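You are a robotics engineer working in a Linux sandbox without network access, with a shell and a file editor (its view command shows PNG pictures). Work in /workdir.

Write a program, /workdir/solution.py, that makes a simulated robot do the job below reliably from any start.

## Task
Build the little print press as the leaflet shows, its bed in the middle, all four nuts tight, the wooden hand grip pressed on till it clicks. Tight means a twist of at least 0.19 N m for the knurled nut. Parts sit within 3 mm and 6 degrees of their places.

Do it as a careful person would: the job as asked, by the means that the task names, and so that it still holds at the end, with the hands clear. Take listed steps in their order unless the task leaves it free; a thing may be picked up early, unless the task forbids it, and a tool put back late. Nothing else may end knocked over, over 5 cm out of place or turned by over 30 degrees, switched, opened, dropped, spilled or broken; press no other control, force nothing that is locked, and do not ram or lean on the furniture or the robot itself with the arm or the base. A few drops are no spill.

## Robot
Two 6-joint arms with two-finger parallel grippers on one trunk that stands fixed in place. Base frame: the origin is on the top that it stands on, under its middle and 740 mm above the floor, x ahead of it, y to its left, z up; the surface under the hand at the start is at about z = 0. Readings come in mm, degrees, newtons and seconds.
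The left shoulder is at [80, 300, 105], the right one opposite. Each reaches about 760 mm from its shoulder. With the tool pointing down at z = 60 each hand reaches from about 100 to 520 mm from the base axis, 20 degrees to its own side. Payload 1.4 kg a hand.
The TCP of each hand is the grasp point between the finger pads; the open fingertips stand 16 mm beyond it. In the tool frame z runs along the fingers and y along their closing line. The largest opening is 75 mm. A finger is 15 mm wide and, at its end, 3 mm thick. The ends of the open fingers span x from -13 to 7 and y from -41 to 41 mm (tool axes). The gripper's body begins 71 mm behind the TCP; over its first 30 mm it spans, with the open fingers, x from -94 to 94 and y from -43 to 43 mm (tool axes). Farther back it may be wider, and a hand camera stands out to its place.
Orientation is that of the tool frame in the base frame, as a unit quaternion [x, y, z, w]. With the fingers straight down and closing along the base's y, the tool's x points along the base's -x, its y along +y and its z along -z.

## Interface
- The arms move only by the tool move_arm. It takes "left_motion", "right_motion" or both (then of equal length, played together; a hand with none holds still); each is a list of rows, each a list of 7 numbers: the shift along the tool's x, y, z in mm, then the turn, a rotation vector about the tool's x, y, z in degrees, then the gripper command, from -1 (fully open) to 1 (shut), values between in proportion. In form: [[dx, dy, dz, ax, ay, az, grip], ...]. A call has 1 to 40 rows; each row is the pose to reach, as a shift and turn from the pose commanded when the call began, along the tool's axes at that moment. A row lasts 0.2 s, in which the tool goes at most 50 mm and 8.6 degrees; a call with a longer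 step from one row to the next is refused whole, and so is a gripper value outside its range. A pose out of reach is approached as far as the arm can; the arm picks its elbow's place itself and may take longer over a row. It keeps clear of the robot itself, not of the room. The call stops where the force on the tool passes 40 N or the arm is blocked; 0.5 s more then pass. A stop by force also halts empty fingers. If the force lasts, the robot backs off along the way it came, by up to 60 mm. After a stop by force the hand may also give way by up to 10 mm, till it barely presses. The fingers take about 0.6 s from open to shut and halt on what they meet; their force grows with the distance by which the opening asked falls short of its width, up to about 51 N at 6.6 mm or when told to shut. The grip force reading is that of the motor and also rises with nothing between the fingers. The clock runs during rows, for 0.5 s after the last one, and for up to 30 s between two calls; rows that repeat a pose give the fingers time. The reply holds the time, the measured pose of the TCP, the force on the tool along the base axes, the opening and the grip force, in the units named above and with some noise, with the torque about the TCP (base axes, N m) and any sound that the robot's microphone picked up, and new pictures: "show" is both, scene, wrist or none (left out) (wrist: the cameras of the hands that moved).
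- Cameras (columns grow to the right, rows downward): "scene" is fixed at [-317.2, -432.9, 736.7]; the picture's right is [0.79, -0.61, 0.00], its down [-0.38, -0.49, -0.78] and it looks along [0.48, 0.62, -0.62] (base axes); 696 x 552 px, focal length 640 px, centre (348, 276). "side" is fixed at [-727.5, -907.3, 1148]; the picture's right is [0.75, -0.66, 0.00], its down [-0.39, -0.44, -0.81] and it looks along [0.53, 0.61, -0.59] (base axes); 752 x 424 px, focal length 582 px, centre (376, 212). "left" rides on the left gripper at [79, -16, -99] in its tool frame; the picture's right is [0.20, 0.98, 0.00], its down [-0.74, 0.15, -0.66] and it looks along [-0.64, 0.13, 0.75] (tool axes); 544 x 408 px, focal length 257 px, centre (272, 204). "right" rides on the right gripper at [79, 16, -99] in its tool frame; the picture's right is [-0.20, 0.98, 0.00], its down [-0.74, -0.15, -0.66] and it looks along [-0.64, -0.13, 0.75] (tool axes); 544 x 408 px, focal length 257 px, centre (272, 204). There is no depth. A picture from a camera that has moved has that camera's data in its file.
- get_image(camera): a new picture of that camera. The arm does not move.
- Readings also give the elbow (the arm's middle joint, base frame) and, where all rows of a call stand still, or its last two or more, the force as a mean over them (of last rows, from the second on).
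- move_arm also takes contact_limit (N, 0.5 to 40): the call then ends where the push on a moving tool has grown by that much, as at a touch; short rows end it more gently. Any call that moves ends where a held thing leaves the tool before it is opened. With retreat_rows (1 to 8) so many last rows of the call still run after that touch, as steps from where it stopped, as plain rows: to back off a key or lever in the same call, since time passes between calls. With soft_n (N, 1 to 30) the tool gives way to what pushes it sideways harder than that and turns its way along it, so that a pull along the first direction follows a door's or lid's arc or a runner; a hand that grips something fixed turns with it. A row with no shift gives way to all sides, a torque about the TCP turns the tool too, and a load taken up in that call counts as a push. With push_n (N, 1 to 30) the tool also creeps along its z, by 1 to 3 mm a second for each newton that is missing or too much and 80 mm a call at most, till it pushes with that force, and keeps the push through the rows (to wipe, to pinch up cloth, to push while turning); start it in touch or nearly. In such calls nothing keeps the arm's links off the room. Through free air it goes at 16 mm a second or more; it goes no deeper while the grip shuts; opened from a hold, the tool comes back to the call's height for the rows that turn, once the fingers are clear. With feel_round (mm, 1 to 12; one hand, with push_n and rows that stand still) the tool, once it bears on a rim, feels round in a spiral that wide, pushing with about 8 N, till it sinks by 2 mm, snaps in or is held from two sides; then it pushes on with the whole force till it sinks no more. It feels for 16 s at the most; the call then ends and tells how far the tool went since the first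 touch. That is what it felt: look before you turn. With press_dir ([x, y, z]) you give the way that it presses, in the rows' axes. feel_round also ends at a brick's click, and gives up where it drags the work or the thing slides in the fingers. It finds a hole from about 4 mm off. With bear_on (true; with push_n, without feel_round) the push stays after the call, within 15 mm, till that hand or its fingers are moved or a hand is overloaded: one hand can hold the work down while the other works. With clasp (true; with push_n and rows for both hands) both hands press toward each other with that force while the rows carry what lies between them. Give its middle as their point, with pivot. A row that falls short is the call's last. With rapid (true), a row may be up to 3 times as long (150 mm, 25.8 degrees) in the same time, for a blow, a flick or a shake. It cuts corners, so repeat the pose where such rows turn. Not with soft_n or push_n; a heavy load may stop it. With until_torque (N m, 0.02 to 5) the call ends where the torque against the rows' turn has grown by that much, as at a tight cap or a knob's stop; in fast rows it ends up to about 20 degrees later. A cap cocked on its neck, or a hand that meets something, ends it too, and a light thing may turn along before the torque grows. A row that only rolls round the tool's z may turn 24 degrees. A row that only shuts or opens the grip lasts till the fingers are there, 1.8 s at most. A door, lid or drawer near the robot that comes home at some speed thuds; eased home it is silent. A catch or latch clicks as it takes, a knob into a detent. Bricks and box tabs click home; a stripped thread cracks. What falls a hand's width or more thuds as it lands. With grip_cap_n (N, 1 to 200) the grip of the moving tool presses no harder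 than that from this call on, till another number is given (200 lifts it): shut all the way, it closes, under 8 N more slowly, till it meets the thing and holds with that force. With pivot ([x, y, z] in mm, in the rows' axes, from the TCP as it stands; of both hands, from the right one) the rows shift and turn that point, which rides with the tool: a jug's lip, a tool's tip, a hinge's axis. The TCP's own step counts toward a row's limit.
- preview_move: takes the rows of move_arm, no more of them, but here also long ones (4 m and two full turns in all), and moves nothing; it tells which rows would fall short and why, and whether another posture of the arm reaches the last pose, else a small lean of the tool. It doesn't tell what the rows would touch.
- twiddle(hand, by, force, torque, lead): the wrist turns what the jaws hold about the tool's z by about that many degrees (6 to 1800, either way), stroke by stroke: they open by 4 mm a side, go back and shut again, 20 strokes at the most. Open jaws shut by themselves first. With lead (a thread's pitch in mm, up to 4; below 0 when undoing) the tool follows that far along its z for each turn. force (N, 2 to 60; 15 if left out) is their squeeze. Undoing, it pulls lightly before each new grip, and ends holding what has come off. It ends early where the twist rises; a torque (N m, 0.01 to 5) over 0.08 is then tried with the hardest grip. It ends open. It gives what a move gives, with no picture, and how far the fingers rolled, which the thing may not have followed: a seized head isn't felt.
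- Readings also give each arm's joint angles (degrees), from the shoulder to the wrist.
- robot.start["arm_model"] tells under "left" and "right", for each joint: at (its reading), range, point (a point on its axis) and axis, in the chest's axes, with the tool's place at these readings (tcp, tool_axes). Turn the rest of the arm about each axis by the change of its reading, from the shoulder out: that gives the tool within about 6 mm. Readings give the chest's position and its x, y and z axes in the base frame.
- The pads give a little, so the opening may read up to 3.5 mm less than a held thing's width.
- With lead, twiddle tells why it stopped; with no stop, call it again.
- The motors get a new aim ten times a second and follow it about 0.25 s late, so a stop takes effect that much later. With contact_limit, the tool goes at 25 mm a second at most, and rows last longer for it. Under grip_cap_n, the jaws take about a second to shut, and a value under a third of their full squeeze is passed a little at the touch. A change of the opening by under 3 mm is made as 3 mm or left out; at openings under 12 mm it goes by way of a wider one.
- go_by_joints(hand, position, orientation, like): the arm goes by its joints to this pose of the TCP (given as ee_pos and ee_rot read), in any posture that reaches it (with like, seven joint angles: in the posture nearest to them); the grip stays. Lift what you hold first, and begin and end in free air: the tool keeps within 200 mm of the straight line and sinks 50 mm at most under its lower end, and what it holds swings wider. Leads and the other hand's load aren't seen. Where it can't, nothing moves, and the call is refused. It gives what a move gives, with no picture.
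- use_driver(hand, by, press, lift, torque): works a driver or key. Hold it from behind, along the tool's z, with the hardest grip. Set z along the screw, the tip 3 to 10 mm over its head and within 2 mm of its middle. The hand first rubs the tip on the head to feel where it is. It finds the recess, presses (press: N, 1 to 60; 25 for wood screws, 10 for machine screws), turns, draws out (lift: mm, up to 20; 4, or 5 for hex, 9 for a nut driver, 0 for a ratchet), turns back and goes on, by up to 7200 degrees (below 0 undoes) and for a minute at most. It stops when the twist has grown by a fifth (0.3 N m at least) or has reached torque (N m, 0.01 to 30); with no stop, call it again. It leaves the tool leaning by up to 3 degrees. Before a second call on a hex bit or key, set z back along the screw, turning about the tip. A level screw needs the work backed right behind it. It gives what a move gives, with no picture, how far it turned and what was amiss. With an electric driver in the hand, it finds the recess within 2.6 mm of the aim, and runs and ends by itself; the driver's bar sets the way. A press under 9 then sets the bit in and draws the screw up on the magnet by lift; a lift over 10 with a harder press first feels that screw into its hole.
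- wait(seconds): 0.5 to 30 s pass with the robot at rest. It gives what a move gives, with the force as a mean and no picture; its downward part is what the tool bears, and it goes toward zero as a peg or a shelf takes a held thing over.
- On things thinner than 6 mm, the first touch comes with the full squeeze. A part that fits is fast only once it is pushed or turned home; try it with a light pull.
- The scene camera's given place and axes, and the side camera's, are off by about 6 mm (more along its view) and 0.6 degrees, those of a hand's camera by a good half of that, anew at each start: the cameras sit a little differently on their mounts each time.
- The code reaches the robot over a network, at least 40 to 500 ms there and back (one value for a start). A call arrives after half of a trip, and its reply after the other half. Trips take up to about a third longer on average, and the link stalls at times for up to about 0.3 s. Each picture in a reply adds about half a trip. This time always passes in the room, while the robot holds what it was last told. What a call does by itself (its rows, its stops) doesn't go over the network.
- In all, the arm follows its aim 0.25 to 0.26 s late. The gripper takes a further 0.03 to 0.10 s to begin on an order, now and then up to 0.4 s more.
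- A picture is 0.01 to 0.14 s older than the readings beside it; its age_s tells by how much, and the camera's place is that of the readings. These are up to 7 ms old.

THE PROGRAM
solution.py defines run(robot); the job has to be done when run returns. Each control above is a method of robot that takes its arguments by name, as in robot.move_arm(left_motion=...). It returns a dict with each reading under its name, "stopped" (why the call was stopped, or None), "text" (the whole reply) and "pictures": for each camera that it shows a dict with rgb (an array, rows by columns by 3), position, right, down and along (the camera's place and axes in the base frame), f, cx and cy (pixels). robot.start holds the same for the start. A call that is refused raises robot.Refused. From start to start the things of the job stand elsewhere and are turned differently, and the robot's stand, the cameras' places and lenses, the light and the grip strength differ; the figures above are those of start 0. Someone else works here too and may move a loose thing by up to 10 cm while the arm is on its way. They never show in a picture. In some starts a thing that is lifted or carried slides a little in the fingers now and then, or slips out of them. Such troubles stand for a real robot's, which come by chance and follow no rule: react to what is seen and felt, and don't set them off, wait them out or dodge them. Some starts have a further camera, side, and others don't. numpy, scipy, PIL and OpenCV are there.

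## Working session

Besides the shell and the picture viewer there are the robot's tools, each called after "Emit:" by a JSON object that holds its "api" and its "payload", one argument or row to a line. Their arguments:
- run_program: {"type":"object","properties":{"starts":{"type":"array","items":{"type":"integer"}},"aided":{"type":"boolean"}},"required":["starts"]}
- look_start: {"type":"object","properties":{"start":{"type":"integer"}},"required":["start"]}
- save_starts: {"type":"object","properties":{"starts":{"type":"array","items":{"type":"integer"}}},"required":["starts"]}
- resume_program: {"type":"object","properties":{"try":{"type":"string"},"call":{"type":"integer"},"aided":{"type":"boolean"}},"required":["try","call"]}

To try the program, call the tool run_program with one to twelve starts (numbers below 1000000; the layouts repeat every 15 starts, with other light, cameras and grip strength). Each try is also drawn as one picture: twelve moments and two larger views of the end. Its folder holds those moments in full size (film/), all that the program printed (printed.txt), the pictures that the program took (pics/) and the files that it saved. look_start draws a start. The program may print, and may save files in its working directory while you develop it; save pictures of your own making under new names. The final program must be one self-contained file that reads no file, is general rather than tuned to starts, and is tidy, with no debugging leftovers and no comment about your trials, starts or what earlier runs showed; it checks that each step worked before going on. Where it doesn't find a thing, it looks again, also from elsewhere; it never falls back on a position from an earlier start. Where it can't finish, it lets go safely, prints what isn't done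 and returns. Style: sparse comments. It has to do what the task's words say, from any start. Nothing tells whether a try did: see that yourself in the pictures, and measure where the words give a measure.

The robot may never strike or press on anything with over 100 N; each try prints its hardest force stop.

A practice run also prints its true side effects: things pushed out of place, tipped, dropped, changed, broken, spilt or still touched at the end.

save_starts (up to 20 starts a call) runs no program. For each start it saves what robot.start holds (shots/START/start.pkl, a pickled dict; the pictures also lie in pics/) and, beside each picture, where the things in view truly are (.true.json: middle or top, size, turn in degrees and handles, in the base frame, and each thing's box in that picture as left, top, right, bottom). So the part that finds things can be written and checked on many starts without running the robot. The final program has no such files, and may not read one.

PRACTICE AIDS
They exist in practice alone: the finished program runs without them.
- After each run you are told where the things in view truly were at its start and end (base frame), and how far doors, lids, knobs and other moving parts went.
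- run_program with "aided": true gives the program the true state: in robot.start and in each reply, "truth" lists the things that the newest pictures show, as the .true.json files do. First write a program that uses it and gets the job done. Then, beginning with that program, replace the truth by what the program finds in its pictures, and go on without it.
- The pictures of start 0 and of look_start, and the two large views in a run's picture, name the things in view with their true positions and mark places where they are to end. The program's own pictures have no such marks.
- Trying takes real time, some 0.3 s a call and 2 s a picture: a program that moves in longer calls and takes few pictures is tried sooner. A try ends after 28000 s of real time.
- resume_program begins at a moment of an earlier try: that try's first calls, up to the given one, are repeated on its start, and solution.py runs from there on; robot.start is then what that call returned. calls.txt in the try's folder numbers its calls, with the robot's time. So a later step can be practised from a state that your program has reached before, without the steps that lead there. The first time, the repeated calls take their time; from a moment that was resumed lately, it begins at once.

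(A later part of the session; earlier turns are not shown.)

```bash
cd /workdir; cat src/f_scene.py
```

```text
# ---------------------------------------------------------------- knowing where things are

UNKNOWNS = 2 * len(ARM_DOUBT) + 6
TABLE, PLATE_TOP, PART = 1, 2, 3


class Thing:
    """A thing on the table (no parent), on the base or in a hand; local is its pose there.

    anchor tells how a place on the table that was measured by an arm moves when that arm's errors are revised.
    lead tells by how much the pictures favour its way of lying over the rival one.
    """

    def __init__(self, kind, local, parent=None):
        self.kind, self.local, self.parent = kind, local, parent
        self.sure, self.done, self.seat = True, False, None
        self.eye, self.nearest, self.evidence, self.lead = None, np.inf, 0.0, np.inf
        self.anchor = np.zeros((6, UNKNOWNS))

    @property
    def at(self):
        return self.parent.at @ self.local if self.parent else self.local

    @property
    def guided(self):
        return bool(self.parent) and self.seat is not None

    def doubt(self, mm, degrees):
        if not self.parent:
            return lying_doubt(self.kind, mm, degrees)
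        return spread(2, 2) if self.guided else spread(min(mm, 4), degrees)


def leaflet_pose(x, y, yaw):
    return flat(x, y, 0, yaw) @ turn(1, 30)


class Leaflet:
    """Finds the standing leaflet by letting every picture vote for its outline."""

    def __init__(self):
        places = itertools.product(range(390, 620, 10), range(-330, 331, 15), range(-24, 25, 4))
        self.poses = np.array([leaflet_pose(*place) for place in places], np.float32)
        self.votes = np.zeros(len(self.poses))
        rim = [((0, y, z), (0, 0, way)) for y in np.linspace(-190, 190, 9) for z, way in ((0, 1), (301, -1))]
        rim += [((0, side * 210, z), (0, -side, 0)) for z in np.linspace(25, 270, 6) for side in (1, -1)]
        self.points = np.float32([[np.add(p, np.multiply(way, side * d)) for p, way in rim for d in (7, 16)] for side in (1, -1)])

    def vote(self, view, free):
        seen = np.float32(inv(view.camera)) @ self.poses
        paint = np.where(free, view.paint("paper"), np.nan).astype(np.float32)
        inside, outside = (cv2.remap(paint, np.float32(view.project(p @ seen[:, :3, :3].transpose(0, 2, 1) + seen[:, None, :3, 3])),
                                     None, cv2.INTER_NEAREST, borderValue=np.nan) for p in self.points)
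        self.votes += np.nansum(inside - outside, 1)

    def obstacles(self):
        return [(LEAFLET, self.poses[self.votes.argmax()].astype(float))] if self.votes.max() > 12 else []


class Scene:
    """The things found so far, and one Kalman filter for the errors of both arms and the base's pose."""

    def __init__(self, robot):
        self.robot = robot
        self.state = np.zeros(UNKNOWNS)
        self.doubt = np.diag(np.r_[ARM_DOUBT, ARM_DOUBT, np.zeros(6)] ** 2)
        self.slots = {side: np.arange(len(ARM_DOUBT)) + i * len(ARM_DOUBT) for i, side in enumerate(("left", "right"))}
        self.arms = [Arm(robot, side, self.state[slot[0]:slot[-1] + 1]) for side, slot in self.slots.items()]
        self.things, self.base, self.leaflet = [], None, Leaflet()
        self.trunk, self.feet = ((shape([arm.foot for arm in self.arms]), np.eye(4)) for shape in (trunk_shape, feet_shape))
        self.stands, self.hints, self.left_edge = {}, [], 415.0
        self.fallen, self.misses = set(), collections.Counter()

    def other(self, arm):
        return self.arms[arm is self.arms[0]]

    def of(self, kind):
        return [thing for thing in self.things if thing.kind.family is kind]

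    def missing(self):
        return [kind for kind in (BASE,) + PARTS if sum(t.sure and t.evidence > 0.8 for t in self.of(kind)) < kind.count]

    def right_edge(self):
        """Farther to the right there is another table, with things that are not of this job."""
        return self.base.at[1, 3] - 630 if self.base else -690

    def within_reach(self, points):
        reach = np.min([np.linalg.norm((points - arm.foot)[..., :2], axis=-1) for arm in self.arms], 0)
        return (reach > 55) & (reach < 640) & (points[..., 0] > -100) & (points[..., 1] > self.right_edge())

    def room(self, arm, skip=(), parked=False):
        other = self.other(arm)
        obstacles = [(thing.kind.shape, thing.at) for thing in self.things if thing not in skip and thing is not arm.load]
        obstacles += [(kind.stand, at) for kind, at in self.stands.items()] + [self.trunk, self.feet]
        obstacles += self.leaflet.obstacles() + other.body(park_joints(other) if parked else other.q)
        return Room(arm, obstacles, self.left_edge)

    def hide(self, view, arms):
        """Rule out the trunk and these arms in a picture, except behind the press or a held part close by."""
        bare = np.ones_like(view.free)
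        for shape, at in [self.trunk] + [part for arm in arms for part in arm.body(arm.q)]:
            view.cover(bare, shape.cages(), at, 2)
        for thing in self.things:
            if thing.parent and thing.sure and apart(view.camera, thing.at)[0] < 220:
                view.cover(bare, thing.kind.shape.cages(), thing.at, 8, 1)
        view.free &= bare

    def glance(self, picture):
        """Use a fixed camera's picture to find the leaflet, and for hints where to look."""
        view = View(picture)
        self.hide(view, self.arms)
        self.leaflet.vote(view, view.free > 0)
        self.search(None, view)

    def calibrate(self, arm):
        """Find the camera's true seat from the outline of the open fingers."""
        fingers, view = Thing(FINGERS, np.eye(4), arm), arm.picture()
        note_view(view, arm)  #D
        return self.measure(arm, view, fingers, spread(0.12, 0.1), least=0.62)

    def look(self, arm, mistrust=0.0):
        view = arm.picture()
        keep = np.exp(-np.linalg.norm(arm.read_q - arm.last_seen) / 30 - 0.01)
        passing = self.slots[arm.side][PASSING]
        self.state[passing] *= keep
        self.doubt[passing] *= keep
        self.doubt[:, passing] *= keep
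        self.doubt[passing, passing] += (1 - keep ** 2 + mistrust ** 2) * ARM_DOUBT[PASSING] ** 2
        arm.last_seen = arm.read_q
        view.camera = arm.at @ arm.mount
        arm.mask(view)
        self.hide(view, [self.other(arm)])
        note_view(view, arm)  #D
        return view

    def slopes(self, arm, view, thing, at):
        """How the filter's state moves a thing in the picture, in the thing's own axes."""
        slopes, slot = adjoint(inv(at)) @ thing.anchor if thing else np.zeros((6, UNKNOWNS)), self.slots[arm.side]
        from_camera = -adjoint(inv(at) @ view.camera)
        slopes[:, slot[16:]] += from_camera
        if thing is None or thing.parent is not arm:
            tool_slopes = jacobian(frames(arm.foot, arm.q)) @ arm.error_terms(arm.read_q)
            slopes[:, slot[:16]] += from_camera @ adjoint(inv(arm.mount)) @ tool_slopes
        if thing and self.base and self.base in (thing, thing.parent):
            slopes[:, -6:] = adjoint(inv(at) @ self.base.at)
        return slopes

    def occluders(self, view, thing, at):
        """What may hide a thing that is at this pose; what rests on it goes along with it."""
        back = inv(view.camera)
        near = [(t.kind.shape, at @ t.local if thing and t.parent is thing else t.at) for t in self.things if t is not thing and t.sure]
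        near += [(kind.stand, place) for kind, place in self.stands.items() if kind is WHEEL]
        return [(shape, back @ place) for shape, place in near if np.linalg.norm((place - at)[:3, 3]) < 230]

    def learn(self, arm, view, thing, fit, own):
        """Share out what a fit tells between the filter and the thing, whose own doubt is given."""
        ray, size = inv(fit.seen)[:3, 3], thing.kind.size
        far = np.linalg.norm(ray)
        slopes = self.slopes(arm, view, thing, thing.at)
        noise = np.linalg.inv(fit.info + np.linalg.inv(spread(300, 300))) + spread(far / 1300, far / size / 8)
        scale = 0.25 * far / view.f / size + 0.008 * thing.kind.rolls + fit.shape.rough / size / max(fit.share, 0.25) / 2
        noise[:3, :3] += np.outer(ray, ray) * scale ** 2
        surprise = log6(inv(thing.at) @ view.camera @ fit.seen)
        weights = np.linalg.inv(slopes @ self.doubt @ slopes.T + own + noise)
        strain = surprise @ weights @ surprise
        note("   learn", thing.kind.name, "d", surprise[:3], np.degrees(surprise[3:]), "strain %.1f" % strain)  #D
        # A weak fit of a loose thing may be a false one: ask more of it, and leave room to take its step back.
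        loose = thing.parent is None and thing is not self.base
        weakness = loose * ramp(-fit.quality, -0.9, -0.6)
        if strain > 60 - 46 * weakness:
            return False
        gain, false = self.doubt @ slopes.T @ weights, min(0.8, 0.5 * weakness + loose * (strain / 50) ** 2)
        step = gain @ surprise
        self.state += step
        self.doubt += false * np.outer(step, step) - (1 - false) * gain @ slopes @ self.doubt
        self.doubt = (self.doubt + self.doubt.T) / 2
        thing.local = thing.local @ exp6(own @ weights @ surprise)
        for other in self.things:
            other.local = other.local @ exp6(adjoint(inv(other.at)) @ other.anchor @ step)
            stand = self.stands.get(other.kind)
            if stand is not None and apart(stand, other.at)[0] < 45:
                self.stands[other.kind] = stand @ exp6(adjoint(inv(stand)) @ other.anchor @ step)
        if loose:
            slopes[:, self.slots[arm.side][PASSING]] = 0
            thing.anchor = thing.anchor - adjoint(thing.at) @ own @ np.linalg.inv(own + noise) @ slopes
        if self.base:
            self.base.local = self.base.local @ exp6(self.state[-6:])
            self.state[-6:] = 0
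        view.camera = arm.at @ arm.mount
        return True

    def floor(self, at):
        """The height of what a thing would lie on there."""
        below = [(kind.stand, place) for kind, place in self.stands.items()] + [(BASE.shape, t.at) for t in self.of(BASE) if t.sure]
        tops = [shape.centres[0, 2] + shape.halves[0, 2] for shape, place in below
                if np.all(np.abs((inv(place) @ at)[:2, 3] - shape.centres[0, :2]) < shape.halves[0, :2])]
        return max(tops, default=0.0)

    def places(self, kind, at, eye):
        """Poses on the line of sight from eye at which a thing would be borne, each with how unlikely it is."""
        def on(level):
            return shift(*(at[:3, 3] - eye) * (level - at[2, 3]) / (at[2, 3] - eye[2])) @ at

        lying = on(kind.rise if kind is BASE else self.floor(at) + kind.rise)
        if kind.home not in self.stands:
            return [(on(z), 0.0) for z in kind.perches] + [(lying, 0.07 * bool(kind.perches))]
        perched = on(kind.perches[-1])
        x, y = (inv(self.stands[kind.home]) @ perched)[:2, 3]
        off = np.hypot(x / 2, np.abs(np.subtract(kind.slots, y)).min())
        if off > 25 or abs(perched[2, 3] - lying[2, 3]) < 1:
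            return [(lying, 0.0)]
        return [(perched, 0.1 * ramp(off, 5, 14)), (lying, 0.08 * ramp(-off, -12, -4))]

    def measure(self, arm, view, thing, *doubts, least=0.55):
        """Fit a thing where it is expected, within ever wider doubts. Tells whether it was there."""
        kind, loose = thing.kind, thing.parent is None and thing is not self.base
        places, fits = [(thing.at, 0.0)], []
        if loose:
            places = self.places(kind, thing.at, thing.at[:3, 3] + UP if thing.eye is None else thing.eye)
            if kind in (BRASS, WHEEL):
                places += [(at @ turn(2, 180), odds + 0.03) for at, odds in places[:1]]
        for tier, own in enumerate(doubts):
            for at, odds in places:
                slopes = self.slopes(arm, view, thing, at)
                doubt = slopes @ self.doubt @ slopes.T + own + spread(0.4, 0.4)
                found = locate(view, kind.shape, inv(view.camera) @ at, doubt, self.occluders(view, thing, at), odds + 0.06 * tier)
                fits += [(fit, own) for fit in found]
            fit, own = max(fits, key=lambda option: option[0].merit(0.3 if loose else 0.05))
            if fit.quality > 0.78 and fit.strain() < 25:
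                break
        note_fit("measure", kind, fit)  #D
        if fit.quality < least + loose * kind.family.plain or (loose and fit.colour < 0.15):
            return False
        if thing is self.base:
            self.doubt[-6:, -6:] += own
            own = np.zeros((6, 6))
        before, thing.local = thing.local, view.camera @ fit.guess if loose else thing.local
        if not self.learn(arm, view, thing, fit, own):
            thing.local = before
            return False
        if thing.parent is not arm and not thing.guided:
            self.sighted(view, thing, fit)
        return True

    def sighted(self, view, thing, fit):
        kind, thing.eye = thing.kind, view.camera[:3, 3]
        thing.evidence += fit.quality * min(1, fit.share + 0.2)
        if kind.rival and np.isfinite(thing.lead):
            guess = fit.seen @ turn(2, 180)
            thing.lead = 0.7 * thing.lead + fit.support() - Fit(view, kind.rival.shape, guess, spread(1, 1), fit.others, 0, guess).support()
            note("   lead", thing.lead, fit.support())  #D
            if thing.lead < 0:
                thing.kind, thing.local, thing.lead = kind.rival, thing.local @ turn(2, 180), -thing.lead
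        # Beyond the things the table may end at a wall.
        self.left_edge = max(self.left_edge, (thing.at[1, 3] + 125) * (thing.evidence > 0.8))
        if kind.stand and abs(thing.at[2, 3] - kind.perches[0]) < 3 and apart(self.stands.get(kind, thing.at), thing.at)[0] < 45:
            self.stands[kind] = flat(*thing.at[:2, 3], 0, heading(thing.at))
            if kind is BRASS and not self.of(STEEL):
                # The steel roller is hard to tell from the wood that it mirrors: check the next cradle for it.
                self.things.append(Thing(STEEL, thing.at @ shift(y=STEEL.slots[0])))
                self.things[-1].sure, self.things[-1].anchor = False, thing.anchor

    def forget(self, thing):
        self.things.remove(thing)
        if thing.evidence <= 1 and thing.kind.family not in self.fallen:
            self.stands.pop(thing.kind, None)
        if thing.evidence > 1:
            self.hints += [(thing.kind.family, carry(shift(*thing.at[:2, 3]) @ turn(2, a), (70, 0, 8))) for a in range(0, 360, 60)]

    def share(self, view, thing):
        """How much of a thing's outline should show in a picture."""
        seen = inv(view.camera) @ thing.at
        near = 0 < seen[2, 3] and np.linalg.norm(seen[:3, 3]) < 250 + 2 * thing.kind.size
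        return near and Outline(view, thing.kind.shape, seen, self.occluders(view, thing, thing.at)).share

    def in_view(self, view, thing):
        if self.base not in (thing, thing.parent or thing):
            return self.share(view, thing) > 0.72
        return self.share(view, thing) > (0.22 if thing is self.base and not thing.sure else 0.5)

    def scan(self, arm, view, things):
        """Check these loose things if the picture shows them, then search it for what is missing."""
        for thing in sorted(things, key=lambda t: -t.kind.size):
            if not (thing.guided and thing.sure) and self.in_view(view, thing):
                missed, thing.sure = not thing.sure, self.measure(arm, view, thing, thing.doubt(3, 3))
                if not thing.sure and (missed or 0 < thing.evidence < 0.8) and thing is not self.base:
                    self.forget(thing)
        self.search(arm, view)

    def search(self, arm, view):
        """Look for missing things on each patch of their paint that nothing explains yet."""
        if arm and self.fallen.intersection(self.missing()) and self.base and self.base.sure and self.share(view, self.base) > 0.08:
            self.measure(arm, view, self.base, lying_doubt(BASE, 0.3, 0.15), least=0.7)
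        for colours in ALIKE:
            missing = self.missing()
            kinds = [kind for family in (BASE,) + PARTS for kind in [family] + family.tumbles * (family in self.fallen)
                     if kind.shape.colour in colours and (family in missing or len(colours) > 1)]
            wanted = {kind.family for kind in kinds if kind.family in missing}
            for pixels in self.patches(view, colours, bool(wanted & self.fallen - {BASE})) if wanted else ():
                self.identify(arm, view, pixels, kinds)

    def patches(self, view, colours, on_press):
        """Patches of these paints beside the known things, and if asked also broad ones on the press."""
        ground, dark = np.full_like(view.free, TABLE), view.paint("black") > 0.5
        alike = colours + ("grey", "white", "teal") * ("black" in colours)
        for thing in sorted((t for t in self.things if t.sure), key=lambda t: t.at[2, 3]):
            bare = on_press and self.base in (thing, thing.parent) and thing.kind.shape.colour not in alike
            view.cover(ground, thing.kind.shape.cages(), thing.at, 3 if on_press and not bare else 1,
                       bare * (PLATE_TOP if thing is self.base else PART))
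        for shape, at in self.leaflet.obstacles():
            view.cover(ground, shape.cages(), at)
        painted = np.uint8(np.max([view.paint(colour) for colour in colours], 0) > 0.45) * view.free
        broad = cv2.morphologyEx(painted * ((ground > 0) & ~(dark & (ground == PLATE_TOP))), cv2.MORPH_OPEN, np.ones((5, 5)))
        mask = broad | cv2.morphologyEx(painted * (ground == TABLE), cv2.MORPH_OPEN, np.ones((2, 2)))
        _, labels, stats, _ = cv2.connectedComponentsWithStats(cv2.morphologyEx(mask, cv2.MORPH_CLOSE, np.ones((3, 3))))
        areas = stats[1:, cv2.CC_STAT_AREA]
        return [np.argwhere(labels == i + 1)[:, ::-1] for i in np.argsort(-areas)[:14] if areas[i] > 30]

    def supports(self):
        return [(t.kind.shape, t.at) for t in self.things if t.sure] + [(kind.stand, at) for kind, at in self.stands.items()]

    def ledges(self, kind, view, pixel):
        """The heights at which a fallen part that shows there could be lying askew, on the press or propped on something."""
        if kind.family not in self.fallen or kind is BASE or not (self.base and self.base.sure):
            return []
        top = max([PLATE + 22] + [t.at[2, 3] + t.kind.shape.bounds()[1][2] for t in self.things if t.done])
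        spots = {z: view.on_level(pixel, z + kind.core[:, 2].mean()) for z in np.arange(PLATE, top + 6, 12) + kind.rise}
        levels = [z for z, spot in spots.items() if np.all(np.abs(carry(inv(self.base.at), spot)[:2]) < (90, 110))]
        spot = view.on_level(pixel, 12)
        gap = min(shape.distance(carry(inv(at), spot[None]))[0] for shape, at in self.supports())
        return levels + [kind.rise + 4] * bool(-5 < gap < kind.size / 2)

    def candidates(self, arm, view, pixels, kinds):
        """What a patch may be, in which pose, and whether askew. Each kind that fits its size is also kept as a hint."""
        middle, eye, options = pixels.mean(0), view.camera[:3, 3], []
        for kind in kinds:
            level = min(self.places(kind, shift(*view.on_level(middle, 12)), eye), key=lambda place: place[1])[0][2, 3]
            for z, askew in [(level, False)] + [(z, True) for z in self.ledges(kind, view, middle)]:
                spot = view.on_level(middle, z + 10 if askew else 12)
                area = cv2.contourArea(cv2.convexHull(np.float32(view.project(carry(inv(view.camera) @ flat(*spot[:2], z, 45), kind.core)))))
                if self.within_reach(spot) and 0.22 * area < len(pixels) < (8 if kind is GUIDE else 3) * area:
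                    self.hints.append((kind.family, spot * (1, 1, 0.2 if askew else 1)))
                    if arm and np.linalg.norm(spot - eye) < (200 if askew else 290) + 2 * kind.size:
                        options += [(score, kind, at, askew) for score, at in proposals(view, kind, pixels, z)]
        options.sort(key=lambda option: -option[0])
        tried = set()
        for rank, (score, kind, at, askew) in enumerate(options):
            if score > max(0.2, 0.6 * options[0][0]) and (rank < 5 + 3 * askew or (kind, askew) not in tried):
                tried.add((kind, askew))
                yield kind, at, askew
        for thing in self.things:
            if arm and not thing.sure and thing.kind in kinds and thing.kind.family in self.fallen:
                uv = view.project(carry(inv(view.camera) @ thing.at, thing.kind.core))
                if np.all((uv.min(0) - 8 < middle) & (middle < uv.max(0) + 8)):
                    yield thing.kind, thing.at, bool(thing.parent)

    def identify(self, arm, view, pixels, kinds):
        """Let these kinds compete for a patch."""
        finds = []
        for kind, at, askew in self.candidates(arm, view, pixels, kinds):
            fit = self.fit_anew(arm, view, kind, at, askew)
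            painted = fit.colour > 0.25 or askew and kind is STEEL
            borne = not askew or self.lodged(kind, view, fit) is not None
            if painted and borne and fit.share > (0.6 if kind is not BASE else 0.33 if self.base else 0.45):
                merit = fit.merit() + 0.2 * fit.covers(pixels) - 0.02 * (kind.count == 0) - 0.04 * askew - 0.08 * self.misses[kind]
                finds.append((merit, fit, kind, askew))
        if finds:
            _, fit, kind, askew = max(finds, key=lambda find: find[0])
            if fit.quality > 0.64 + kind.family.plain + max(0, 0.8 - fit.share) * (kind is not BASE) and kind.family in self.missing():
                self.adopt(arm, view, kind, fit, askew)

    def fit_anew(self, arm, view, kind, at, askew):
        slopes, ray = self.slopes(arm, view, None, at), (inv(at) @ view.camera)[:3, 3]
        doubt = spread(1.5 + kind.size / 35, (1 if kind.rolls else 12, 12, 6) if askew else (1, 1, 5))
        errors = slopes @ self.doubt @ slopes.T
        doubt[3:, 3:] += errors[3:, 3:]
        doubt[:3, :3] += np.outer(ray, ray) * ((errors[2, 2] + (50 if askew else 16 * bool(kind.perches))) / ray[2] ** 2 + 0.01 ** 2)
        others = self.occluders(view, self.base if kind is BASE else None, at)
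        fit = max(locate(view, kind.shape, inv(view.camera) @ at, doubt, others, rounds=2 if askew else 1), key=Fit.merit)
        note_fit("anew" + "*" * askew, kind, fit)  #D
        return fit

    def lodged(self, kind, view, fit):
        """The pose close to a fit, on the line of sight, at which a part rests on something, if there is one."""
        seen, points = view.camera @ fit.seen, np.vstack([kind.hull[:, :3], kind.core])
        for step in sorted(np.arange(-0.07, 0.08, 0.01), key=abs):
            at = shift(*(seen - view.camera)[:3, 3] * step) @ seen
            gap = min(shape.distance(carry(inv(place) @ at, points)).min() for shape, place in self.supports())
            if -3.5 < gap < 1 and carry(at, points)[:, 2].min() > -2.5:
                return at
        return None

    def adopt(self, arm, view, kind, fit, askew):
        """Take a new find for a thing that had gone astray, or else for one not seen before."""
        seen, eye = view.camera @ fit.seen, view.camera[:3, 3]
        if askew:
            if any(t.done and apart(t.at, seen)[0] < 12 for t in self.of(kind.family)):
                return
            thing, own = Thing(kind, inv(self.base.at) @ self.lodged(kind, view, fit), self.base), spread(1.5, 3)
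        else:
            at, _ = min(self.places(kind, seen, eye), key=lambda place: apart(place[0], seen)[0] + 100 * place[1])
            thing, own = Thing(kind, flat(*at[:3, 3], heading(at))), lying_doubt(kind, 30, 20) + spread((0, 0, 4 * (kind is GUIDE)), 0)
        # From afar, what lies right beside its like is the same one seen again.
        blurred = np.linalg.norm(fit.seen[:3, 3]) / 30
        clash = [t for t in self.things if t.kind.shape.distance(carry(inv(t.at) @ thing.at, kind.core)).min()
                 < blurred * (t.kind.family is kind.family and not t.done) - 4]
        firm = [t for t in clash if t.sure and (t.parent or t is self.base or t.evidence > fit.quality - 0.2)]
        if any(kind is not BASE or not t.parent for t in firm):
            return
        old = self.base
        if kind is BASE:
            self.base = thing
            self.doubt[-6:], self.doubt[:, -6:] = 0, 0
            self.doubt[-6:, -6:], own = own, np.zeros((6, 6))
        if not self.learn(arm, view, thing, fit, own):
            self.base = old
        elif kind is BASE and old:
            self.base, old.sure = old, True
            old.local = min((thing.local @ m for m, _ in BASE.turns), key=lambda m: apart(m, old.local)[1])
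            self.doubt[-6:], self.doubt[:, -6:] = 0, 0
            self.doubt[-6:, -6:] = lying_doubt(BASE, 3, 2)
            self.sighted(view, old, fit)
        else:
            for ghost in clash:
                if ghost not in firm and ghost is not self.base:
                    self.forget(ghost)
            kin = self.of(kind.family)
            if len(kin) == kind.family.count:
                self.forget(min((t for t in kin if not t.sure or t.evidence <= 0.8), key=lambda t: (t.sure, apart(t.at, thing.at)[0])))
            self.things.append(thing)
            thing.lead = 0.0 if kind.family in self.fallen else np.inf
            self.sighted(view, thing, fit)
            thing.nearest = np.linalg.norm(fit.seen[:3, 3])
            note("found", kind.name, thing.at[:3, 3], heading(thing.at), "tumbled" * (kind.count == 0), thing.at[2, :3] if askew else "")  #D


def lying_doubt(kind, mm, degrees):
    return spread((mm, mm, 0.7 if kind.perches else 0.2), (0.2, 0.2, degrees))


def held_doubt(thing, mm):
    """A held thing can slide and turn between the pads, but hardly out of their plane."""
    pads = adjoint(inv(thing.local) @ shift(z=8))
    return pads @ spread((mm, 0.25, mm), (0.5, 1.3 * mm, 0.5)) @ pads.T


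def park_joints(arm):
    return np.array([8.0 * arm.sign, -25, 12, 78, 0, 0])
```

```bash
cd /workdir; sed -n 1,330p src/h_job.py
```

```text
# ---------------------------------------------------------------- the job

class Job:
    def __init__(self, robot):
        self.robot, self.scene = robot, Scene(robot)
        self.survey = Survey(self.scene)
        self.seats = {kind: list(kind.seats) for kind in PARTS}
        self.centred, self.slides, self.lag = False, [], 1.5

    # -- getting about

    def travel(self, arm, goal):
        """Take the arm to these joint angles on a clear way, with the other arm parked."""
        self.park(self.scene.other(arm))
        self.drive(arm, goal)

    def park(self, arm):
        if np.abs(arm.q - park_joints(arm)).max() > 8:
            self.drive(arm, park_joints(arm))

    def drive(self, arm, goal):
        for _ in range(3):
            room, hand = self.scene.room(arm), arm.hand(max(arm.gap, arm.opening))
            stops = next(filter(arm.may, itertools.islice(room.routes(arm.q, goal, hand), 12)), None)
            arrived = stops is not None and arm.follow(stops)
            note("no way", arm.side, stops is None, arm.q, goal) if not arrived else None  #D
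            arm.check_hold()
            if arrived:
                return
            self.edge_out(arm, room, hand)
        raise Trouble("no clear way for the arm")

    def edge_out(self, arm, room, hand):
        """Make a short move to where there is more room, upward if that will do."""
        steps = joints(arm.foot, np.array([shift(*RNG.normal((0, 0, 6), 11)) @ arm.at @ exp6(np.r_[0, 0, 0, RNG.normal(0, 0.05, 3)])
                                           for _ in range(80)]))
        steps = [q for q in steps if leeway(arm.foot, q - room.offset) > 1.5 and np.abs(q - arm.q).max() < 20]
        steps.sort(key=lambda q: -sum(room.clearance(p, hand) for p in ((arm.q + q) / 2, q)) - frames(arm.foot, q)[-1][2, 3] / 2)
        for q in steps[:8]:
            if arm.may([arm.q, q]):
                arm.follow([arm.q, q])
                return

    # -- looking

    def start(self):
        scene = self.scene
        for name, picture in self.robot.start["pictures"].items():
            if name not in ("left", "right"):
                scene.glance(picture)
        for arm in scene.arms:
            calibrated = scene.calibrate(arm)
            arm.follow([arm.q, park_joints(arm)])
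            if not calibrated:
                scene.calibrate(arm)
        self.overlook()
        self.explore(lambda: not scene.missing(), 20)

    def overlook(self):
        self.scene.glance(self.robot.get_image(camera="scene")["pictures"]["scene"])

    def explore(self, enough, limit):
        scene = self.scene
        for _ in range(limit):
            choice = None if enough() else self.survey.next_view()
            if choice is None:
                break
            arm, q = choice
            arm.opening = OPEN
            try:
                self.travel(arm, q)
            except Trouble as trouble:
                print(f"Trouble: {trouble}.")
            view = scene.look(arm)
            scene.leaflet.vote(view, view.free > 0)
            scene.scan(arm, view, scene.things)
            self.survey.mark(arm, view)

    def find_base(self, arm, view):
        """Measure the base; where little of it shows, the blocks on its posts stand in."""
        scene, found = self.scene, False
        if scene.share(view, scene.base) < 0.12:
            for block in scene.of(TALL) + scene.of(YOKE):
                if block.done and scene.share(view, block) > 0.25:
                    found |= scene.measure(arm, view, block, spread(0.4, 0.4), least=0.65)
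        doubts = [lying_doubt(BASE, 0.3, 0.15)] + [lying_doubt(BASE, 8, 4)] * (not found)
        if not (scene.measure(arm, view, scene.base, *doubts, least=0.45) or found):
            scene.base.sure = False
            scene.search(arm, view)
            self.survey.start_over()
            raise Trouble("the base is not where it was")

    def follow(self, arm, view, kind, *slides):
        """Measure the bed or the brass roller, which have play on the press."""
        thing = self.scene.of(kind)[0]
        found = self.scene.measure(arm, view, thing, *(spread((mm, 0.5, 0.3), (0.2, 0.2, 0.4)) for mm in slides), least=0.6)
        thing.local = flat(*thing.local[:2, 3], thing.seat[2, 3], heading(thing.local))
        return found

    def sight(self, arm, base=True):
        """Measure the held thing, and the base with it."""
        scene, thing = self.scene, arm.load
        view = scene.look(arm)
        arm.check_hold()
        if base:
            self.find_base(arm, view)
            if thing.kind in BEARERS:
                self.follow(arm, view, BEARERS[thing.kind], 0.7)
        doubts = [held_doubt(thing, mm) for mm in (1, 4, 12)]
        if scene.share(view, thing) > 0.1 and not scene.measure(arm, view, thing, *doubts, least=0.5):
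            thing.sure = False
            raise Trouble(f"the {thing.kind.name} cannot be made out in the hand")

    def target(self, kind, seat):
        """A seat as it truly is: it goes with the part that bears it."""
        if kind not in BEARERS:
            return seat
        bearer = self.scene.of(BEARERS[kind])[0]
        return bearer.local @ inv(bearer.seat) @ seat

    def offset(self, thing, seat):
        """How far a part's ends are from their places at most, as last seen."""
        ends = [(side * thing.kind.span, 0, 0) for side in (1, -1)]
        return np.abs(carry(inv(self.scene.base.at @ self.target(thing.kind, seat)) @ thing.at, ends) - ends).max(0)

    def tilt(self, thing):
        return np.degrees(np.arccos(min(1, (inv(self.scene.base.at) @ thing.at)[2, 2])))

    # -- picking up and putting down

    def pick(self, move):
        """Take the thing as planned. Tells False where it has to be planned anew."""
        scene, source = self.scene, move.source
        arm, thing, kind, planned = source.arm, source.thing, source.kind, source.at @ move.take
        arm.opening = OPEN
        self.travel(arm, joints(arm.foot, planned @ move.grip @ shift(z=-source.standoff)))
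        view = scene.look(arm)
        if kind.family in scene.fallen and thing.nearest > 230 and not thing.guided:
            # From afar, the ways in which it may lie are hard to tell apart.
            thing.sure, thing.nearest = False, 0
            scene.search(arm, view)
            if thing not in scene.things:
                scene.things[-1].nearest = 0
                return False
        thing.sure = scene.measure(arm, view, thing, thing.doubt(4, 4))
        scene.scan(arm, view, [t for t in scene.things if t is not thing and apart(t.at, planned)[0] < 110 + t.kind.size / 2])
        if not thing.sure or thing.kind is not kind or apart(thing.at, planned)[0] > 15:
            arm.failed += [planned @ move.grip] * (not thing.sure)
            self.survey.start_over()
            return False
        reach = on_table(arm, kind, thing.at, scene.room(arm, [thing]), [move.grip], source.pinch)
        turns = [apart(thing.at @ m, planned)[1] for m, _ in reach.turns]
        if min(turns) > 15 or not np.isfinite(reach.cost(0, np.argmin(turns))):
            return False
        take = reach.turns[np.argmin(turns)][0]
        self.grasp(reach, thing, take @ move.grip)
        at = thing.at @ take
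        lift = POST_TOP + 17 + kind.rise - at[2, 3] if thing.parent and np.hypot(*thing.local[:2, 3]) < 120 else LIFT
        held = inv(arm.at) @ at
        thing.local, thing.parent, arm.load = shift(held[0, 3], 0, held[2, 3]) @ pose(move.grip[:3, :3].T), arm, thing
        thing.anchor = 0 * thing.anchor
        arm.line(shift(z=lift) @ arm.at, 8)
        arm.check_hold()
        return True

    def grasp(self, reach, thing, grip):
        """From the standoff, close the fingers on a part; grip is the tool's pose in its axes."""
        arm, kind, opening, tool = reach.arm, reach.kind, reach.opening, thing.at @ grip
        small = kind.size < 70
        back, near = tool @ shift(z=-reach.standoff), shift(z=-22 if small else -30)
        arm.fingers(opening)
        if not arm.may([arm.q] + [joints(arm.foot, tool @ step) for step in (near, np.eye(4))]):
            raise Trouble(f"the arm's own body is in the way to the {kind.name}")
        arm.line(tool @ near)
        if not thing.guided:
            # A small part shows its distance only from close by, but then better than the arm's readings do.
            view = self.scene.look(arm, mistrust=3 * small)
            seen = self.scene.measure(arm, view, thing, thing.doubt(10 if small else 2.5, 3), least=0.45)
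            if np.any(np.greater(apart(tool, thing.at @ grip), (30, 12))) or not seen and self.scene.share(view, thing) > 0.5:
                arm.line(back)
                raise Trouble(f"the {kind.name} is not where it was")
            tool = thing.at @ grip
            back = tool @ shift(z=-reach.standoff)
        arm.settle(tool @ near, 1.5, tool[:3, 2], tries=2)
        if not arm.line(tool, 8, contact_limit=8):
            short = -(inv(tool) @ arm.at)[2, 3]
            if short > 7:
                arm.line(back)
                raise Trouble(f"the fingers met something on the way to the {kind.name}")
            tool = tool @ shift(z=-short - 1.5)
        arm.settle(tool, 0.8, tool[:3, 0], tries=2)
        arm.fingers(0)
        note("GRIP", kind.name, "gap", arm.gap, "off", log6(inv(tool) @ arm.at)[:3])  #D
        if not arm.holds(kind):
            arm.fingers(opening)
            arm.line(back)
            thing.nearest = np.inf
            self.scene.misses[kind] += 1
            raise Trouble(f"the fingers missed the {kind.name}")
        self.scene.misses.clear()

    def let_go(self, arm, parent, local):
        thing, arm.load = arm.load, None
        thing.parent, thing.local = parent, local
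        arm.fingers(min(OPEN, thing.kind.width + 7))

    def put_down(self, goal, put):
        arm, thing, at = goal.arm, goal.arm.load, goal.at @ put
        self.travel(arm, joints(arm.foot, shift(z=LIFT) @ at @ inv(thing.local)))
        if thing.sure:
            planned = thing.local
            self.sight(arm, base=False)
            reach = on_table(arm, thing.kind, goal.at, self.scene.room(arm), [inv(thing.local)], turns=[(put, 0)])
            reach.margin = -2
            if np.hypot(*apart(planned, thing.local)) > 3 and not np.isfinite(reach.cost(0, 0)):
                raise Slip(f"the {thing.kind.name} has slid in the fingers")
            if not arm.line(shift(z=8) @ at @ inv(thing.local), contact_limit=8) and thing.at[2, 3] > at[2, 3] + 18:
                raise Trouble(f"something is in the way of the {thing.kind.name}")
            arm.settle(shift(z=8) @ at @ inv(thing.local), 2, tries=1)
        aloft = carry(at, thing.kind.hull[:, :3])[:, 2].min() > 8
        arm.line(shift(z=0 if aloft else -4) @ at @ inv(thing.local), 2, contact_limit=4, free=False)
        thing.sure &= arm.holds(thing.kind)
        self.let_go(arm, None, shift(*(thing.at - at)[:2, 3]) @ goal.at)
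        arm.fingers(min(OPEN, thing.kind.width + 2 * PLAY))
        arm.line(arm.at @ shift(z=-STANDOFF))
        thing.kind, thing.eye, thing.nearest = goal.rest, None, 0 if goal.rest is thing.kind else np.inf

    def lay_down(self, arm):
        """Put the held thing on the table, wherever this grip allows."""
        thing, room = arm.load, self.scene.room(arm, parked=True)
        ways = thing.kind.ways_down(thing.kind)
        for count, at in enumerate(itertools.islice(free_places(self.scene, thing, thing.kind), 900)):
            goal = on_table(arm, thing.kind, at, room, [inv(thing.local)], turns=ways)
            cost, put = goal.best(0)
            if cost < 1 + count / 25:
                return self.put_down(goal, put)
        raise Trouble(f"no place to put the {thing.kind.name} down")

    def empty(self, arm):
        """After trouble: lay down what the hand still holds, or note that it fell."""
        thing = arm.load
        for _ in range(3):
            if arm.load and arm.gap > 3:
                thing.sure &= arm.holds(thing.kind)
                try:
                    self.lay_down(arm)
                except Trouble as trouble:
                    print(f"Trouble: {trouble}.")
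        if arm.load:
            if arm.gap > 3:
                arm.line(shift(z=-thing.at[2, 3]) @ arm.at, 4, contact_limit=5, free=False)
            self.let_go(arm, None, flat(*thing.at[:2, 3], thing.kind.rise, heading(thing.at)))
            thing.sure, thing.eye = False, None
            arm.line(arm.at @ shift(z=-25))
        if not thing.sure:
            self.scene.fallen.add(thing.kind.family)
            thing.nearest, thing.lead = np.inf, 0.0
            self.survey.start_over()
            self.overlook()
            self.explore(lambda: thing.kind.family not in self.scene.missing(), 6)

    def carry_out(self, move):
        """Make a planned move. Where a grip or a way of putting fails, it is chosen less readily from then on."""
        source, goal = move.source, move.goal
        tool = source.at @ move.take @ move.grip
        try:
            if self.pick(move):
                tool = goal.at @ move.put @ move.grip
                if goal.seat is None:
                    self.put_down(goal, move.put)
                else:
                    self.deliver(goal.arm, goal.seat, move.put)
        except Trouble as trouble:
            if not isinstance(trouble, Slip):
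                source.arm.failed.append(tool)
            raise

    # -- fitting

    def insert(self, arm, seat):
        """Bring the held part onto its guides and along them, till it is nearly on its seat."""
        base, thing, kind = self.scene.base, arm.load, arm.load.kind
        way, rise = way_in(kind, seat)
        goal, slack = STOPS.get(kind, (0.0, np.clip(kind.entry / 2.5, 2.5, 8)))

        def tool(distance, nudge=np.eye(4)):
            return base.at @ shift(*(way * distance)) @ self.target(kind, seat) @ nudge @ inv(thing.local)

        def distance():
            return (inv(base.at) @ thing.at - self.target(kind, seat))[:3, 3] @ way

        def fits():
            reach = on_press(arm, kind, base, seat, self.scene.room(arm), [inv(thing.local)])
            reach.margin = -2
            return np.isfinite(reach.cost(0, 0))

        self.travel(arm, joints(arm.foot, tool(rise)))
        self.sight(arm)
        if rise > kind.entry + 25:
            arm.settle(tool(rise), 2, tries=2)
        # One camera judges least well along its line of sight: later tries go mostly that way.
        for attempt, u in enumerate((0, 0, 1, -1, 2, -2, 0, 1.4, -1.4, 3, -3, 0.7, -0.7)):
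            if not fits():
                raise Trouble(f"the {kind.name} has slid in the fingers")
            v, yaw = RNG.uniform(-1, 1, 2) * min(1.5, 0.2 * attempt)
            nudge = shift(0, v, u) if kind is WHEEL else flat(u, v, 0, yaw)
            arm.line(tool(kind.entry + 5), 8)
            self.sight(arm)
            ends = carry(thing.local, [(side * kind.span, 0, 0) for side in (1, -1)])
            arm.settle(tool(kind.entry + 2.5, nudge), 0.65, base.at[:3, :3] @ way, ends)
            first = max(goal - 1.5, kind.entry - 7)
            arm.line(tool(first, nudge), 2, contact_limit=5, free=False)
            note("peck", kind.name, "dist", distance(), "aim", first, arm.force)  #D
            arm.check_hold()
            if distance() < max(first + 3, 2.6):
                for _ in range(3):
                    if distance() > goal + 8:
                        arm.line(tool(goal + 5), 5, contact_limit=8, free=False)
                if goal - 0.5 < distance() < goal + 8:
                    arm.line(tool(goal - 1.5), 2, contact_limit=4, free=False)
                self.sight(arm)
                note("down", kind.name, distance(), self.offset(thing, seat), arm.force, self.tilt(thing))  #D
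                # A part that is well within its guides slides the last bit by itself.
                limits = np.where(np.abs(way) > 0.5, slack, 2.5 if kind.entry < 10 or kind.rolls and kind is not WHEEL else 6)
                if np.all(self.offset(thing, shift(*(way * goal)) @ seat) < limits) and (kind is not LINO or self.tilt(thing) < 2):
                    return
        raise Trouble(f"the {kind.name} does not go onto its guides")
```

```bash
cd /workdir; sed -n 330,601p src/h_job.py
```

```text
    def deliver(self, arm, seat, put):
        """Put the held part on its guides and let go."""
        scene, thing, kind = self.scene, arm.load, arm.load.kind
        way, rise = way_in(kind, seat)
        try:
            self.insert(arm, seat @ put)
        except Trouble as trouble:
            away = (inv(scene.base.at) @ thing.at - seat)[:3, 3]
            if np.linalg.norm(away - way * (away @ way)) > 12 or away @ way > rise + 10:
                raise
            if arm.gap > 3:
                arm.line(shift(*scene.base.at[:3, :3] @ way * (rise - away @ way)) @ arm.at, 6)
                raise
            print(f"Trouble: {trouble}.")
            scene.fallen.add(kind)
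        self.let_go(arm, scene.base, shift(*way * STOPS.get(kind, (0.0,))[0]) @ self.target(kind, seat))
        thing.seat, thing.sure = seat, True
        arm.line(arm.at @ shift(z=-50) if kind is WHEEL else shift(z=rise - STOPS.get(kind, (0.0,))[0]) @ arm.at, 10)
        arm.fingers(OPEN if kind is not NUT else NUT.width + 12)
        if kind is NUT and kind not in scene.fallen:
            return
        view = scene.look(arm)
        self.find_base(arm, view)
        if kind in BEARERS:
            self.follow(arm, view, BEARERS[kind], 0.7)
        if not scene.measure(arm, view, thing, spread(1.5, 1), spread(5, 5), least=0.5):
            raise self.lost(thing)
        note("inspect", kind.name, thing.sure, log6(inv(self.target(kind, seat)) @ thing.local)[:3], self.offset(thing, seat), self.tilt(thing))  #D

    def finish(self, thing):
        """Complete the step for a part that is on its guides. Tells False where it sits badly."""
        kind, seat, off = thing.kind, thing.seat, self.offset(thing, thing.seat)
        if kind is NUT:
            self.fasten(thing, seat)
        elif kind is WHEEL:
            self.clamp(thing, seat)
        elif np.any(off > (2.6, 2.6, 3)) or kind is LINO and self.tilt(thing) > 1.5:
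            return False
        thing.local = flat(*thing.local[:2, 3], seat[2, 3], heading(thing.local)) if kind in (BED, BRASS, TALL, YOKE) else self.target(kind, seat)
        thing.done = True
        if kind is BRASS:
            self.seats[WHEEL] = [other for other in WHEEL.seats if other[0, 0] * seat[0, 0] > 0]
        return True

    def fasten(self, nut, seat):
        """Run a nut down with a light grip that slips when it seats, then tighten it."""
        scene, wide, squeeze = self.scene, NUT.width + 12, 1.6
        arm, tools = longest_stroke(scene, nut)
        angle = 10 * (len(tools) - 1)
        note("stroke", arm.side, angle, np.degrees(np.arccos(-tools[0][2, 2])))  #D

        def at(tool, z=0.0):
            return shift(*nut.at[:3, 3] + z * UP) @ tool

        def sweep(opening, poses, free):
            arm.opening = opening
            reads = [arm.as_read(joints(arm.foot, tool)) for tool in poses]
            arm.play([arm.sent] + reads[:-1:2] + reads[-1:], 45, 22, free, rapid=True)

        def height():
            view = scene.look(arm)
            self.find_base(arm, view)
            if not scene.measure(arm, view, nut, spread((0.1, 0.1, 2), 0.1)):
                raise self.lost(nut)
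            return nut.local[2, 3] - seat[2, 3]

        arm.opening = wide
        self.travel(arm, joints(arm.foot, at(tools[0], 18)))
        left = height()
        arm.line(at(tools[0]))
        arm.settle(at(tools[0]), 1, tries=2)
        for _ in range(16):
            before, seated = left, left < 0.3
            for _ in range(0 if seated else int(np.ceil(400 / angle))):
                sweep(NUT.width - squeeze, [at(tool, -1.2 * i / len(tools)) for i, tool in enumerate(tools)], False)
                seated = arm.twist > 0.17
                note("S", arm.gap, arm.force, arm.moment)  #D
                nut.local = shift(z=-LEAD * angle / 360 * (not seated)) @ nut.local
                sweep(wide, [at(tool) for tool in tools[::-1]], True)
                if seated:
                    break
            left = height()
            note("left", left, seated)  #D
            if (seated or left < 0.3) and self.tighten(arm, at(tools[0]), nut, angle):
                arm.line(shift(z=25) @ arm.at)
                if height() > 2.5:
                    raise Trouble("a nut is stuck on its thread")
                return
            squeeze = min(4.0, squeeze + 0.5 * (before - left < 0.4))
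        raise Trouble("a nut does not run down")

    def tighten(self, arm, tool, nut, limit):
        """Turn a nut in small steps with a full grip. Tells whether it came tight within the limit."""
        arm.settle(tool, 1, tries=2)
        idle = max(0.0, arm.twist)
        arm.fingers(0)
        centre, start, angle, twists = shift(*carry(arm.read @ inv(arm.at), nut.at[:3, 3])), arm.sent, 0.0, [0.0]

        def tight():
            return sum(twists[-2:]) / 2 >= TIGHT or sum(twists[-6:]) / 6 >= 0.8 * TIGHT

        while angle < limit and not tight():
            angle += np.clip((TIGHT - twists[-1]) / 0.03, 2.5, 6 + len(twists))
            arm.play([centre @ turn(2, -angle) @ inv(centre) @ start], free=False)
            twists.append(arm.twist - idle)
        note("T", idle, angle, np.array(twists))  #D
        # Let the wrist unwind before the fingers open.
        arm.play([centre @ turn(2, 2.5 - angle) @ inv(centre) @ start], free=False)
        arm.fingers(NUT.width + 12)
        if angle >= limit:
            arm.line(tool, 20, 8)
        return tight()

    def clamp(self, wheel, seat):
        """Squeeze the wheel home against the yoke, so that the loose base is not pushed."""
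        scene = self.scene
        for _, arm, grip in clamps(scene, seat)[:4]:
            def tool(distance):
                return scene.base.at @ seat @ grip @ shift(z=-distance)

            arm.opening = CLAMP
            self.travel(arm, joints(arm.foot, tool(40)))
            self.find_base(arm, scene.look(arm))
            arm.settle(tool(25), 1, tries=2)
            arm.line(tool(0), 4, contact_limit=6)
            arm.settle(tool(0), 0.8, tries=3)
            for force in (12, 30, 200):
                arm.fingers(0, grip_cap_n=force)
                note("squeeze", force, arm.gap)  #D
            arm.fingers(CLAMP)
            arm.line(tool(50))
            if any(arm.clicked for arm in scene.arms):
                return
            view = scene.look(arm)
            self.find_base(arm, view)
            if not scene.measure(arm, view, wheel, spread((2, 0.3, 0.3), 1), least=0.4):
                raise self.lost(wheel)
        raise Trouble("the hand grip does not click home")

    def lost(self, thing):
        """Note that a part has left the press, so that it is looked for."""
        thing.sure, thing.lead = False, 0.0
        self.scene.fallen.add(thing.kind)
        self.survey.start_over()
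        return Trouble(f"the {thing.kind.name} is not on the press")

    def bed_offset(self):
        """How far the bed is from the middle, by a look at each of its ends."""
        scene, bed, offsets = self.scene, self.scene.of(BED)[0], []
        self.explore(lambda: scene.base.sure, 12)
        for arm, q in bed_views(scene):
            arm.opening = OPEN
            self.travel(arm, q)
            view = scene.look(arm)
            self.find_base(arm, view)
            if self.follow(arm, view, BED, 2.5, 12):
                offsets.append(bed.local[1, 3])
                scene.of(LINO)[0].local = self.target(LINO, LINO.seats[0])
        note("BED", np.array(offsets))  #D
        if not offsets or np.ptp(offsets) > 3:
            raise Trouble("the bed cannot be made out")
        return np.mean(offsets)

    def centre_bed(self):
        """Check that the bed is in the middle, and slide it there by one end if it is not."""
        scene, bed, off = self.scene, self.scene.of(BED)[0], self.bed_offset()
        self.centred = abs(off) < min(2.0, 1.2 + 0.25 * len(self.slides))
        if self.centred:
            return
        # The bed lags behind the soft arm: allow for that as the last slide has shown.
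        if self.slides:
            self.lag = np.clip(self.lag + 0.7 * off * np.sign(self.slides[-1]), 0, 4)
        reaches = [on_table(arm, BED_ENDS, bed.at, scene.room(arm, [bed], parked=True), opening=63) for arm in scene.arms]
        move = best_move([(reach, reach) for reach in reaches])
        if move is None:
            raise Trouble("no way to the bed's ends")
        arm, way = move.source.arm, scene.base.at[:3, 1]
        arm.opening = OPEN
        self.travel(arm, joints(arm.foot, bed.at @ move.take @ move.grip @ shift(z=-STANDOFF)))
        self.find_base(arm, scene.look(arm))
        self.grasp(move.source, bed, move.take @ move.grip)
        self.slides.append(off)
        goal = arm.at[:3, 3] @ way - off - self.lag * np.sign(off)
        for _ in range(5):
            left = goal - arm.at[:3, 3] @ way
            note("slide", left, arm.force)  #D
            if abs(left) > 0.4:
                arm.play([shift(*left * way) @ arm.sent], 2, free=False, contact_limit=8)
        arm.fingers(move.source.opening)
        arm.line(arm.at @ shift(z=-STANDOFF))
        for thing in (bed, scene.of(LINO)[0]):
            thing.local = shift(y=-off) @ thing.local

    # -- the order of things

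    def advance(self, kind):
        """Do the next thing that brings a part of this kind nearer to its seat."""
        scene = self.scene

        def waiting():
            return [thing for thing in scene.of(kind) if thing.sure and not thing.done]

        self.explore(lambda: waiting() and scene.base and scene.base.sure, 12)
        if not (waiting() and scene.base and scene.base.sure):
            scene.fallen.add(kind)
            self.survey.start_over()
            raise Trouble(f"no {BASE.name if waiting() else kind.name} found")
        placed = sorted((thing for thing in waiting() if thing.parent), key=lambda thing: thing.guided)[:1]
        if placed and placed[0].guided and self.finish(placed[0]):
            return
        if kind is BRASS and len(self.seats[kind]) > 1 and not placed:
            self.seats[kind] = axle_sides(scene)
        seats = [seat for seat in self.seats[kind] if not any(thing.done and thing.seat is seat for thing in scene.of(kind))]
        upright = [thing for thing in placed or waiting() if thing.kind is kind]
        choices = [upright] * bool(upright) + [[thing] for thing in placed or waiting() if thing.kind is not kind]
        for things, pinch in itertools.product(choices, range(3)):
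            goals = seat_goals(scene, things, seats, pinch) if things is upright else turn_goals(scene, things[0], things[0].kind)
            move = plan(scene, things, goals, pinch)
            if move:
                note("PLAN", kind.name, move.source.arm.side, "cost", move.cost, "from", move.source.at[:3, 3], "to", move.goal.at[:3, 3], "grip", move.grip[:3, 3], np.degrees(np.arccos(-move.grip[2, 2])) * np.sign(-move.grip[2, 0]), move.goal.seat is not None, pinch, move.source.kind.flips)  #D
                return self.carry_out(move)
        for thing in waiting():
            thing.sure = False
        self.survey.start_over()
        raise Trouble(f"no way to take the {kind.name} to its place")

    def persist(self, step, enough, troubles):
        """Repeat a step till it is done, clearing up after each trouble."""
        for _ in range(5 * troubles):
            if enough():
                return True
            note_state(self)  #D
            try:
                step()
            except Trouble as trouble:
                print(f"Trouble: {trouble}.")
                note("TROUBLE", trouble)  #D
                for arm in self.scene.arms:
                    if arm.load:
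                        self.empty(arm)
                troubles -= 1
                if not troubles:
                    break
        return enough()

    def done(self, kind):
        return sum(thing.done for thing in self.scene.of(kind)) == kind.count

    def build(self):
        """Follow the leaflet, as far as the steps work out."""
        for kind in PARTS:
            # The nuts are gone over a second time, since one may ease as its neighbour is tightened.
            for _ in range(2 if kind is NUT else 1):
                for thing in self.scene.of(kind):
                    thing.done = False
                if not self.persist(lambda: self.advance(kind), lambda: self.done(kind), 7 + 2 * kind.count):
                    return
        self.persist(self.centre_bed, lambda: self.centred, 4)

    def undone(self):
        return [kind.name for kind in PARTS if not self.done(kind)] + ["bed in the middle"] * (not self.centred)


def run(robot):
    job = Job(robot)
    for step in (job.start, job.build, *(functools.partial(job.park, arm) for arm in job.scene.arms)):
        try:
            step()
        except Trouble as trouble:
            print(f"Trouble: {trouble}.")
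    print("Not done: " + ", ".join(job.undone()) if job.undone() else "The press is built.")
```

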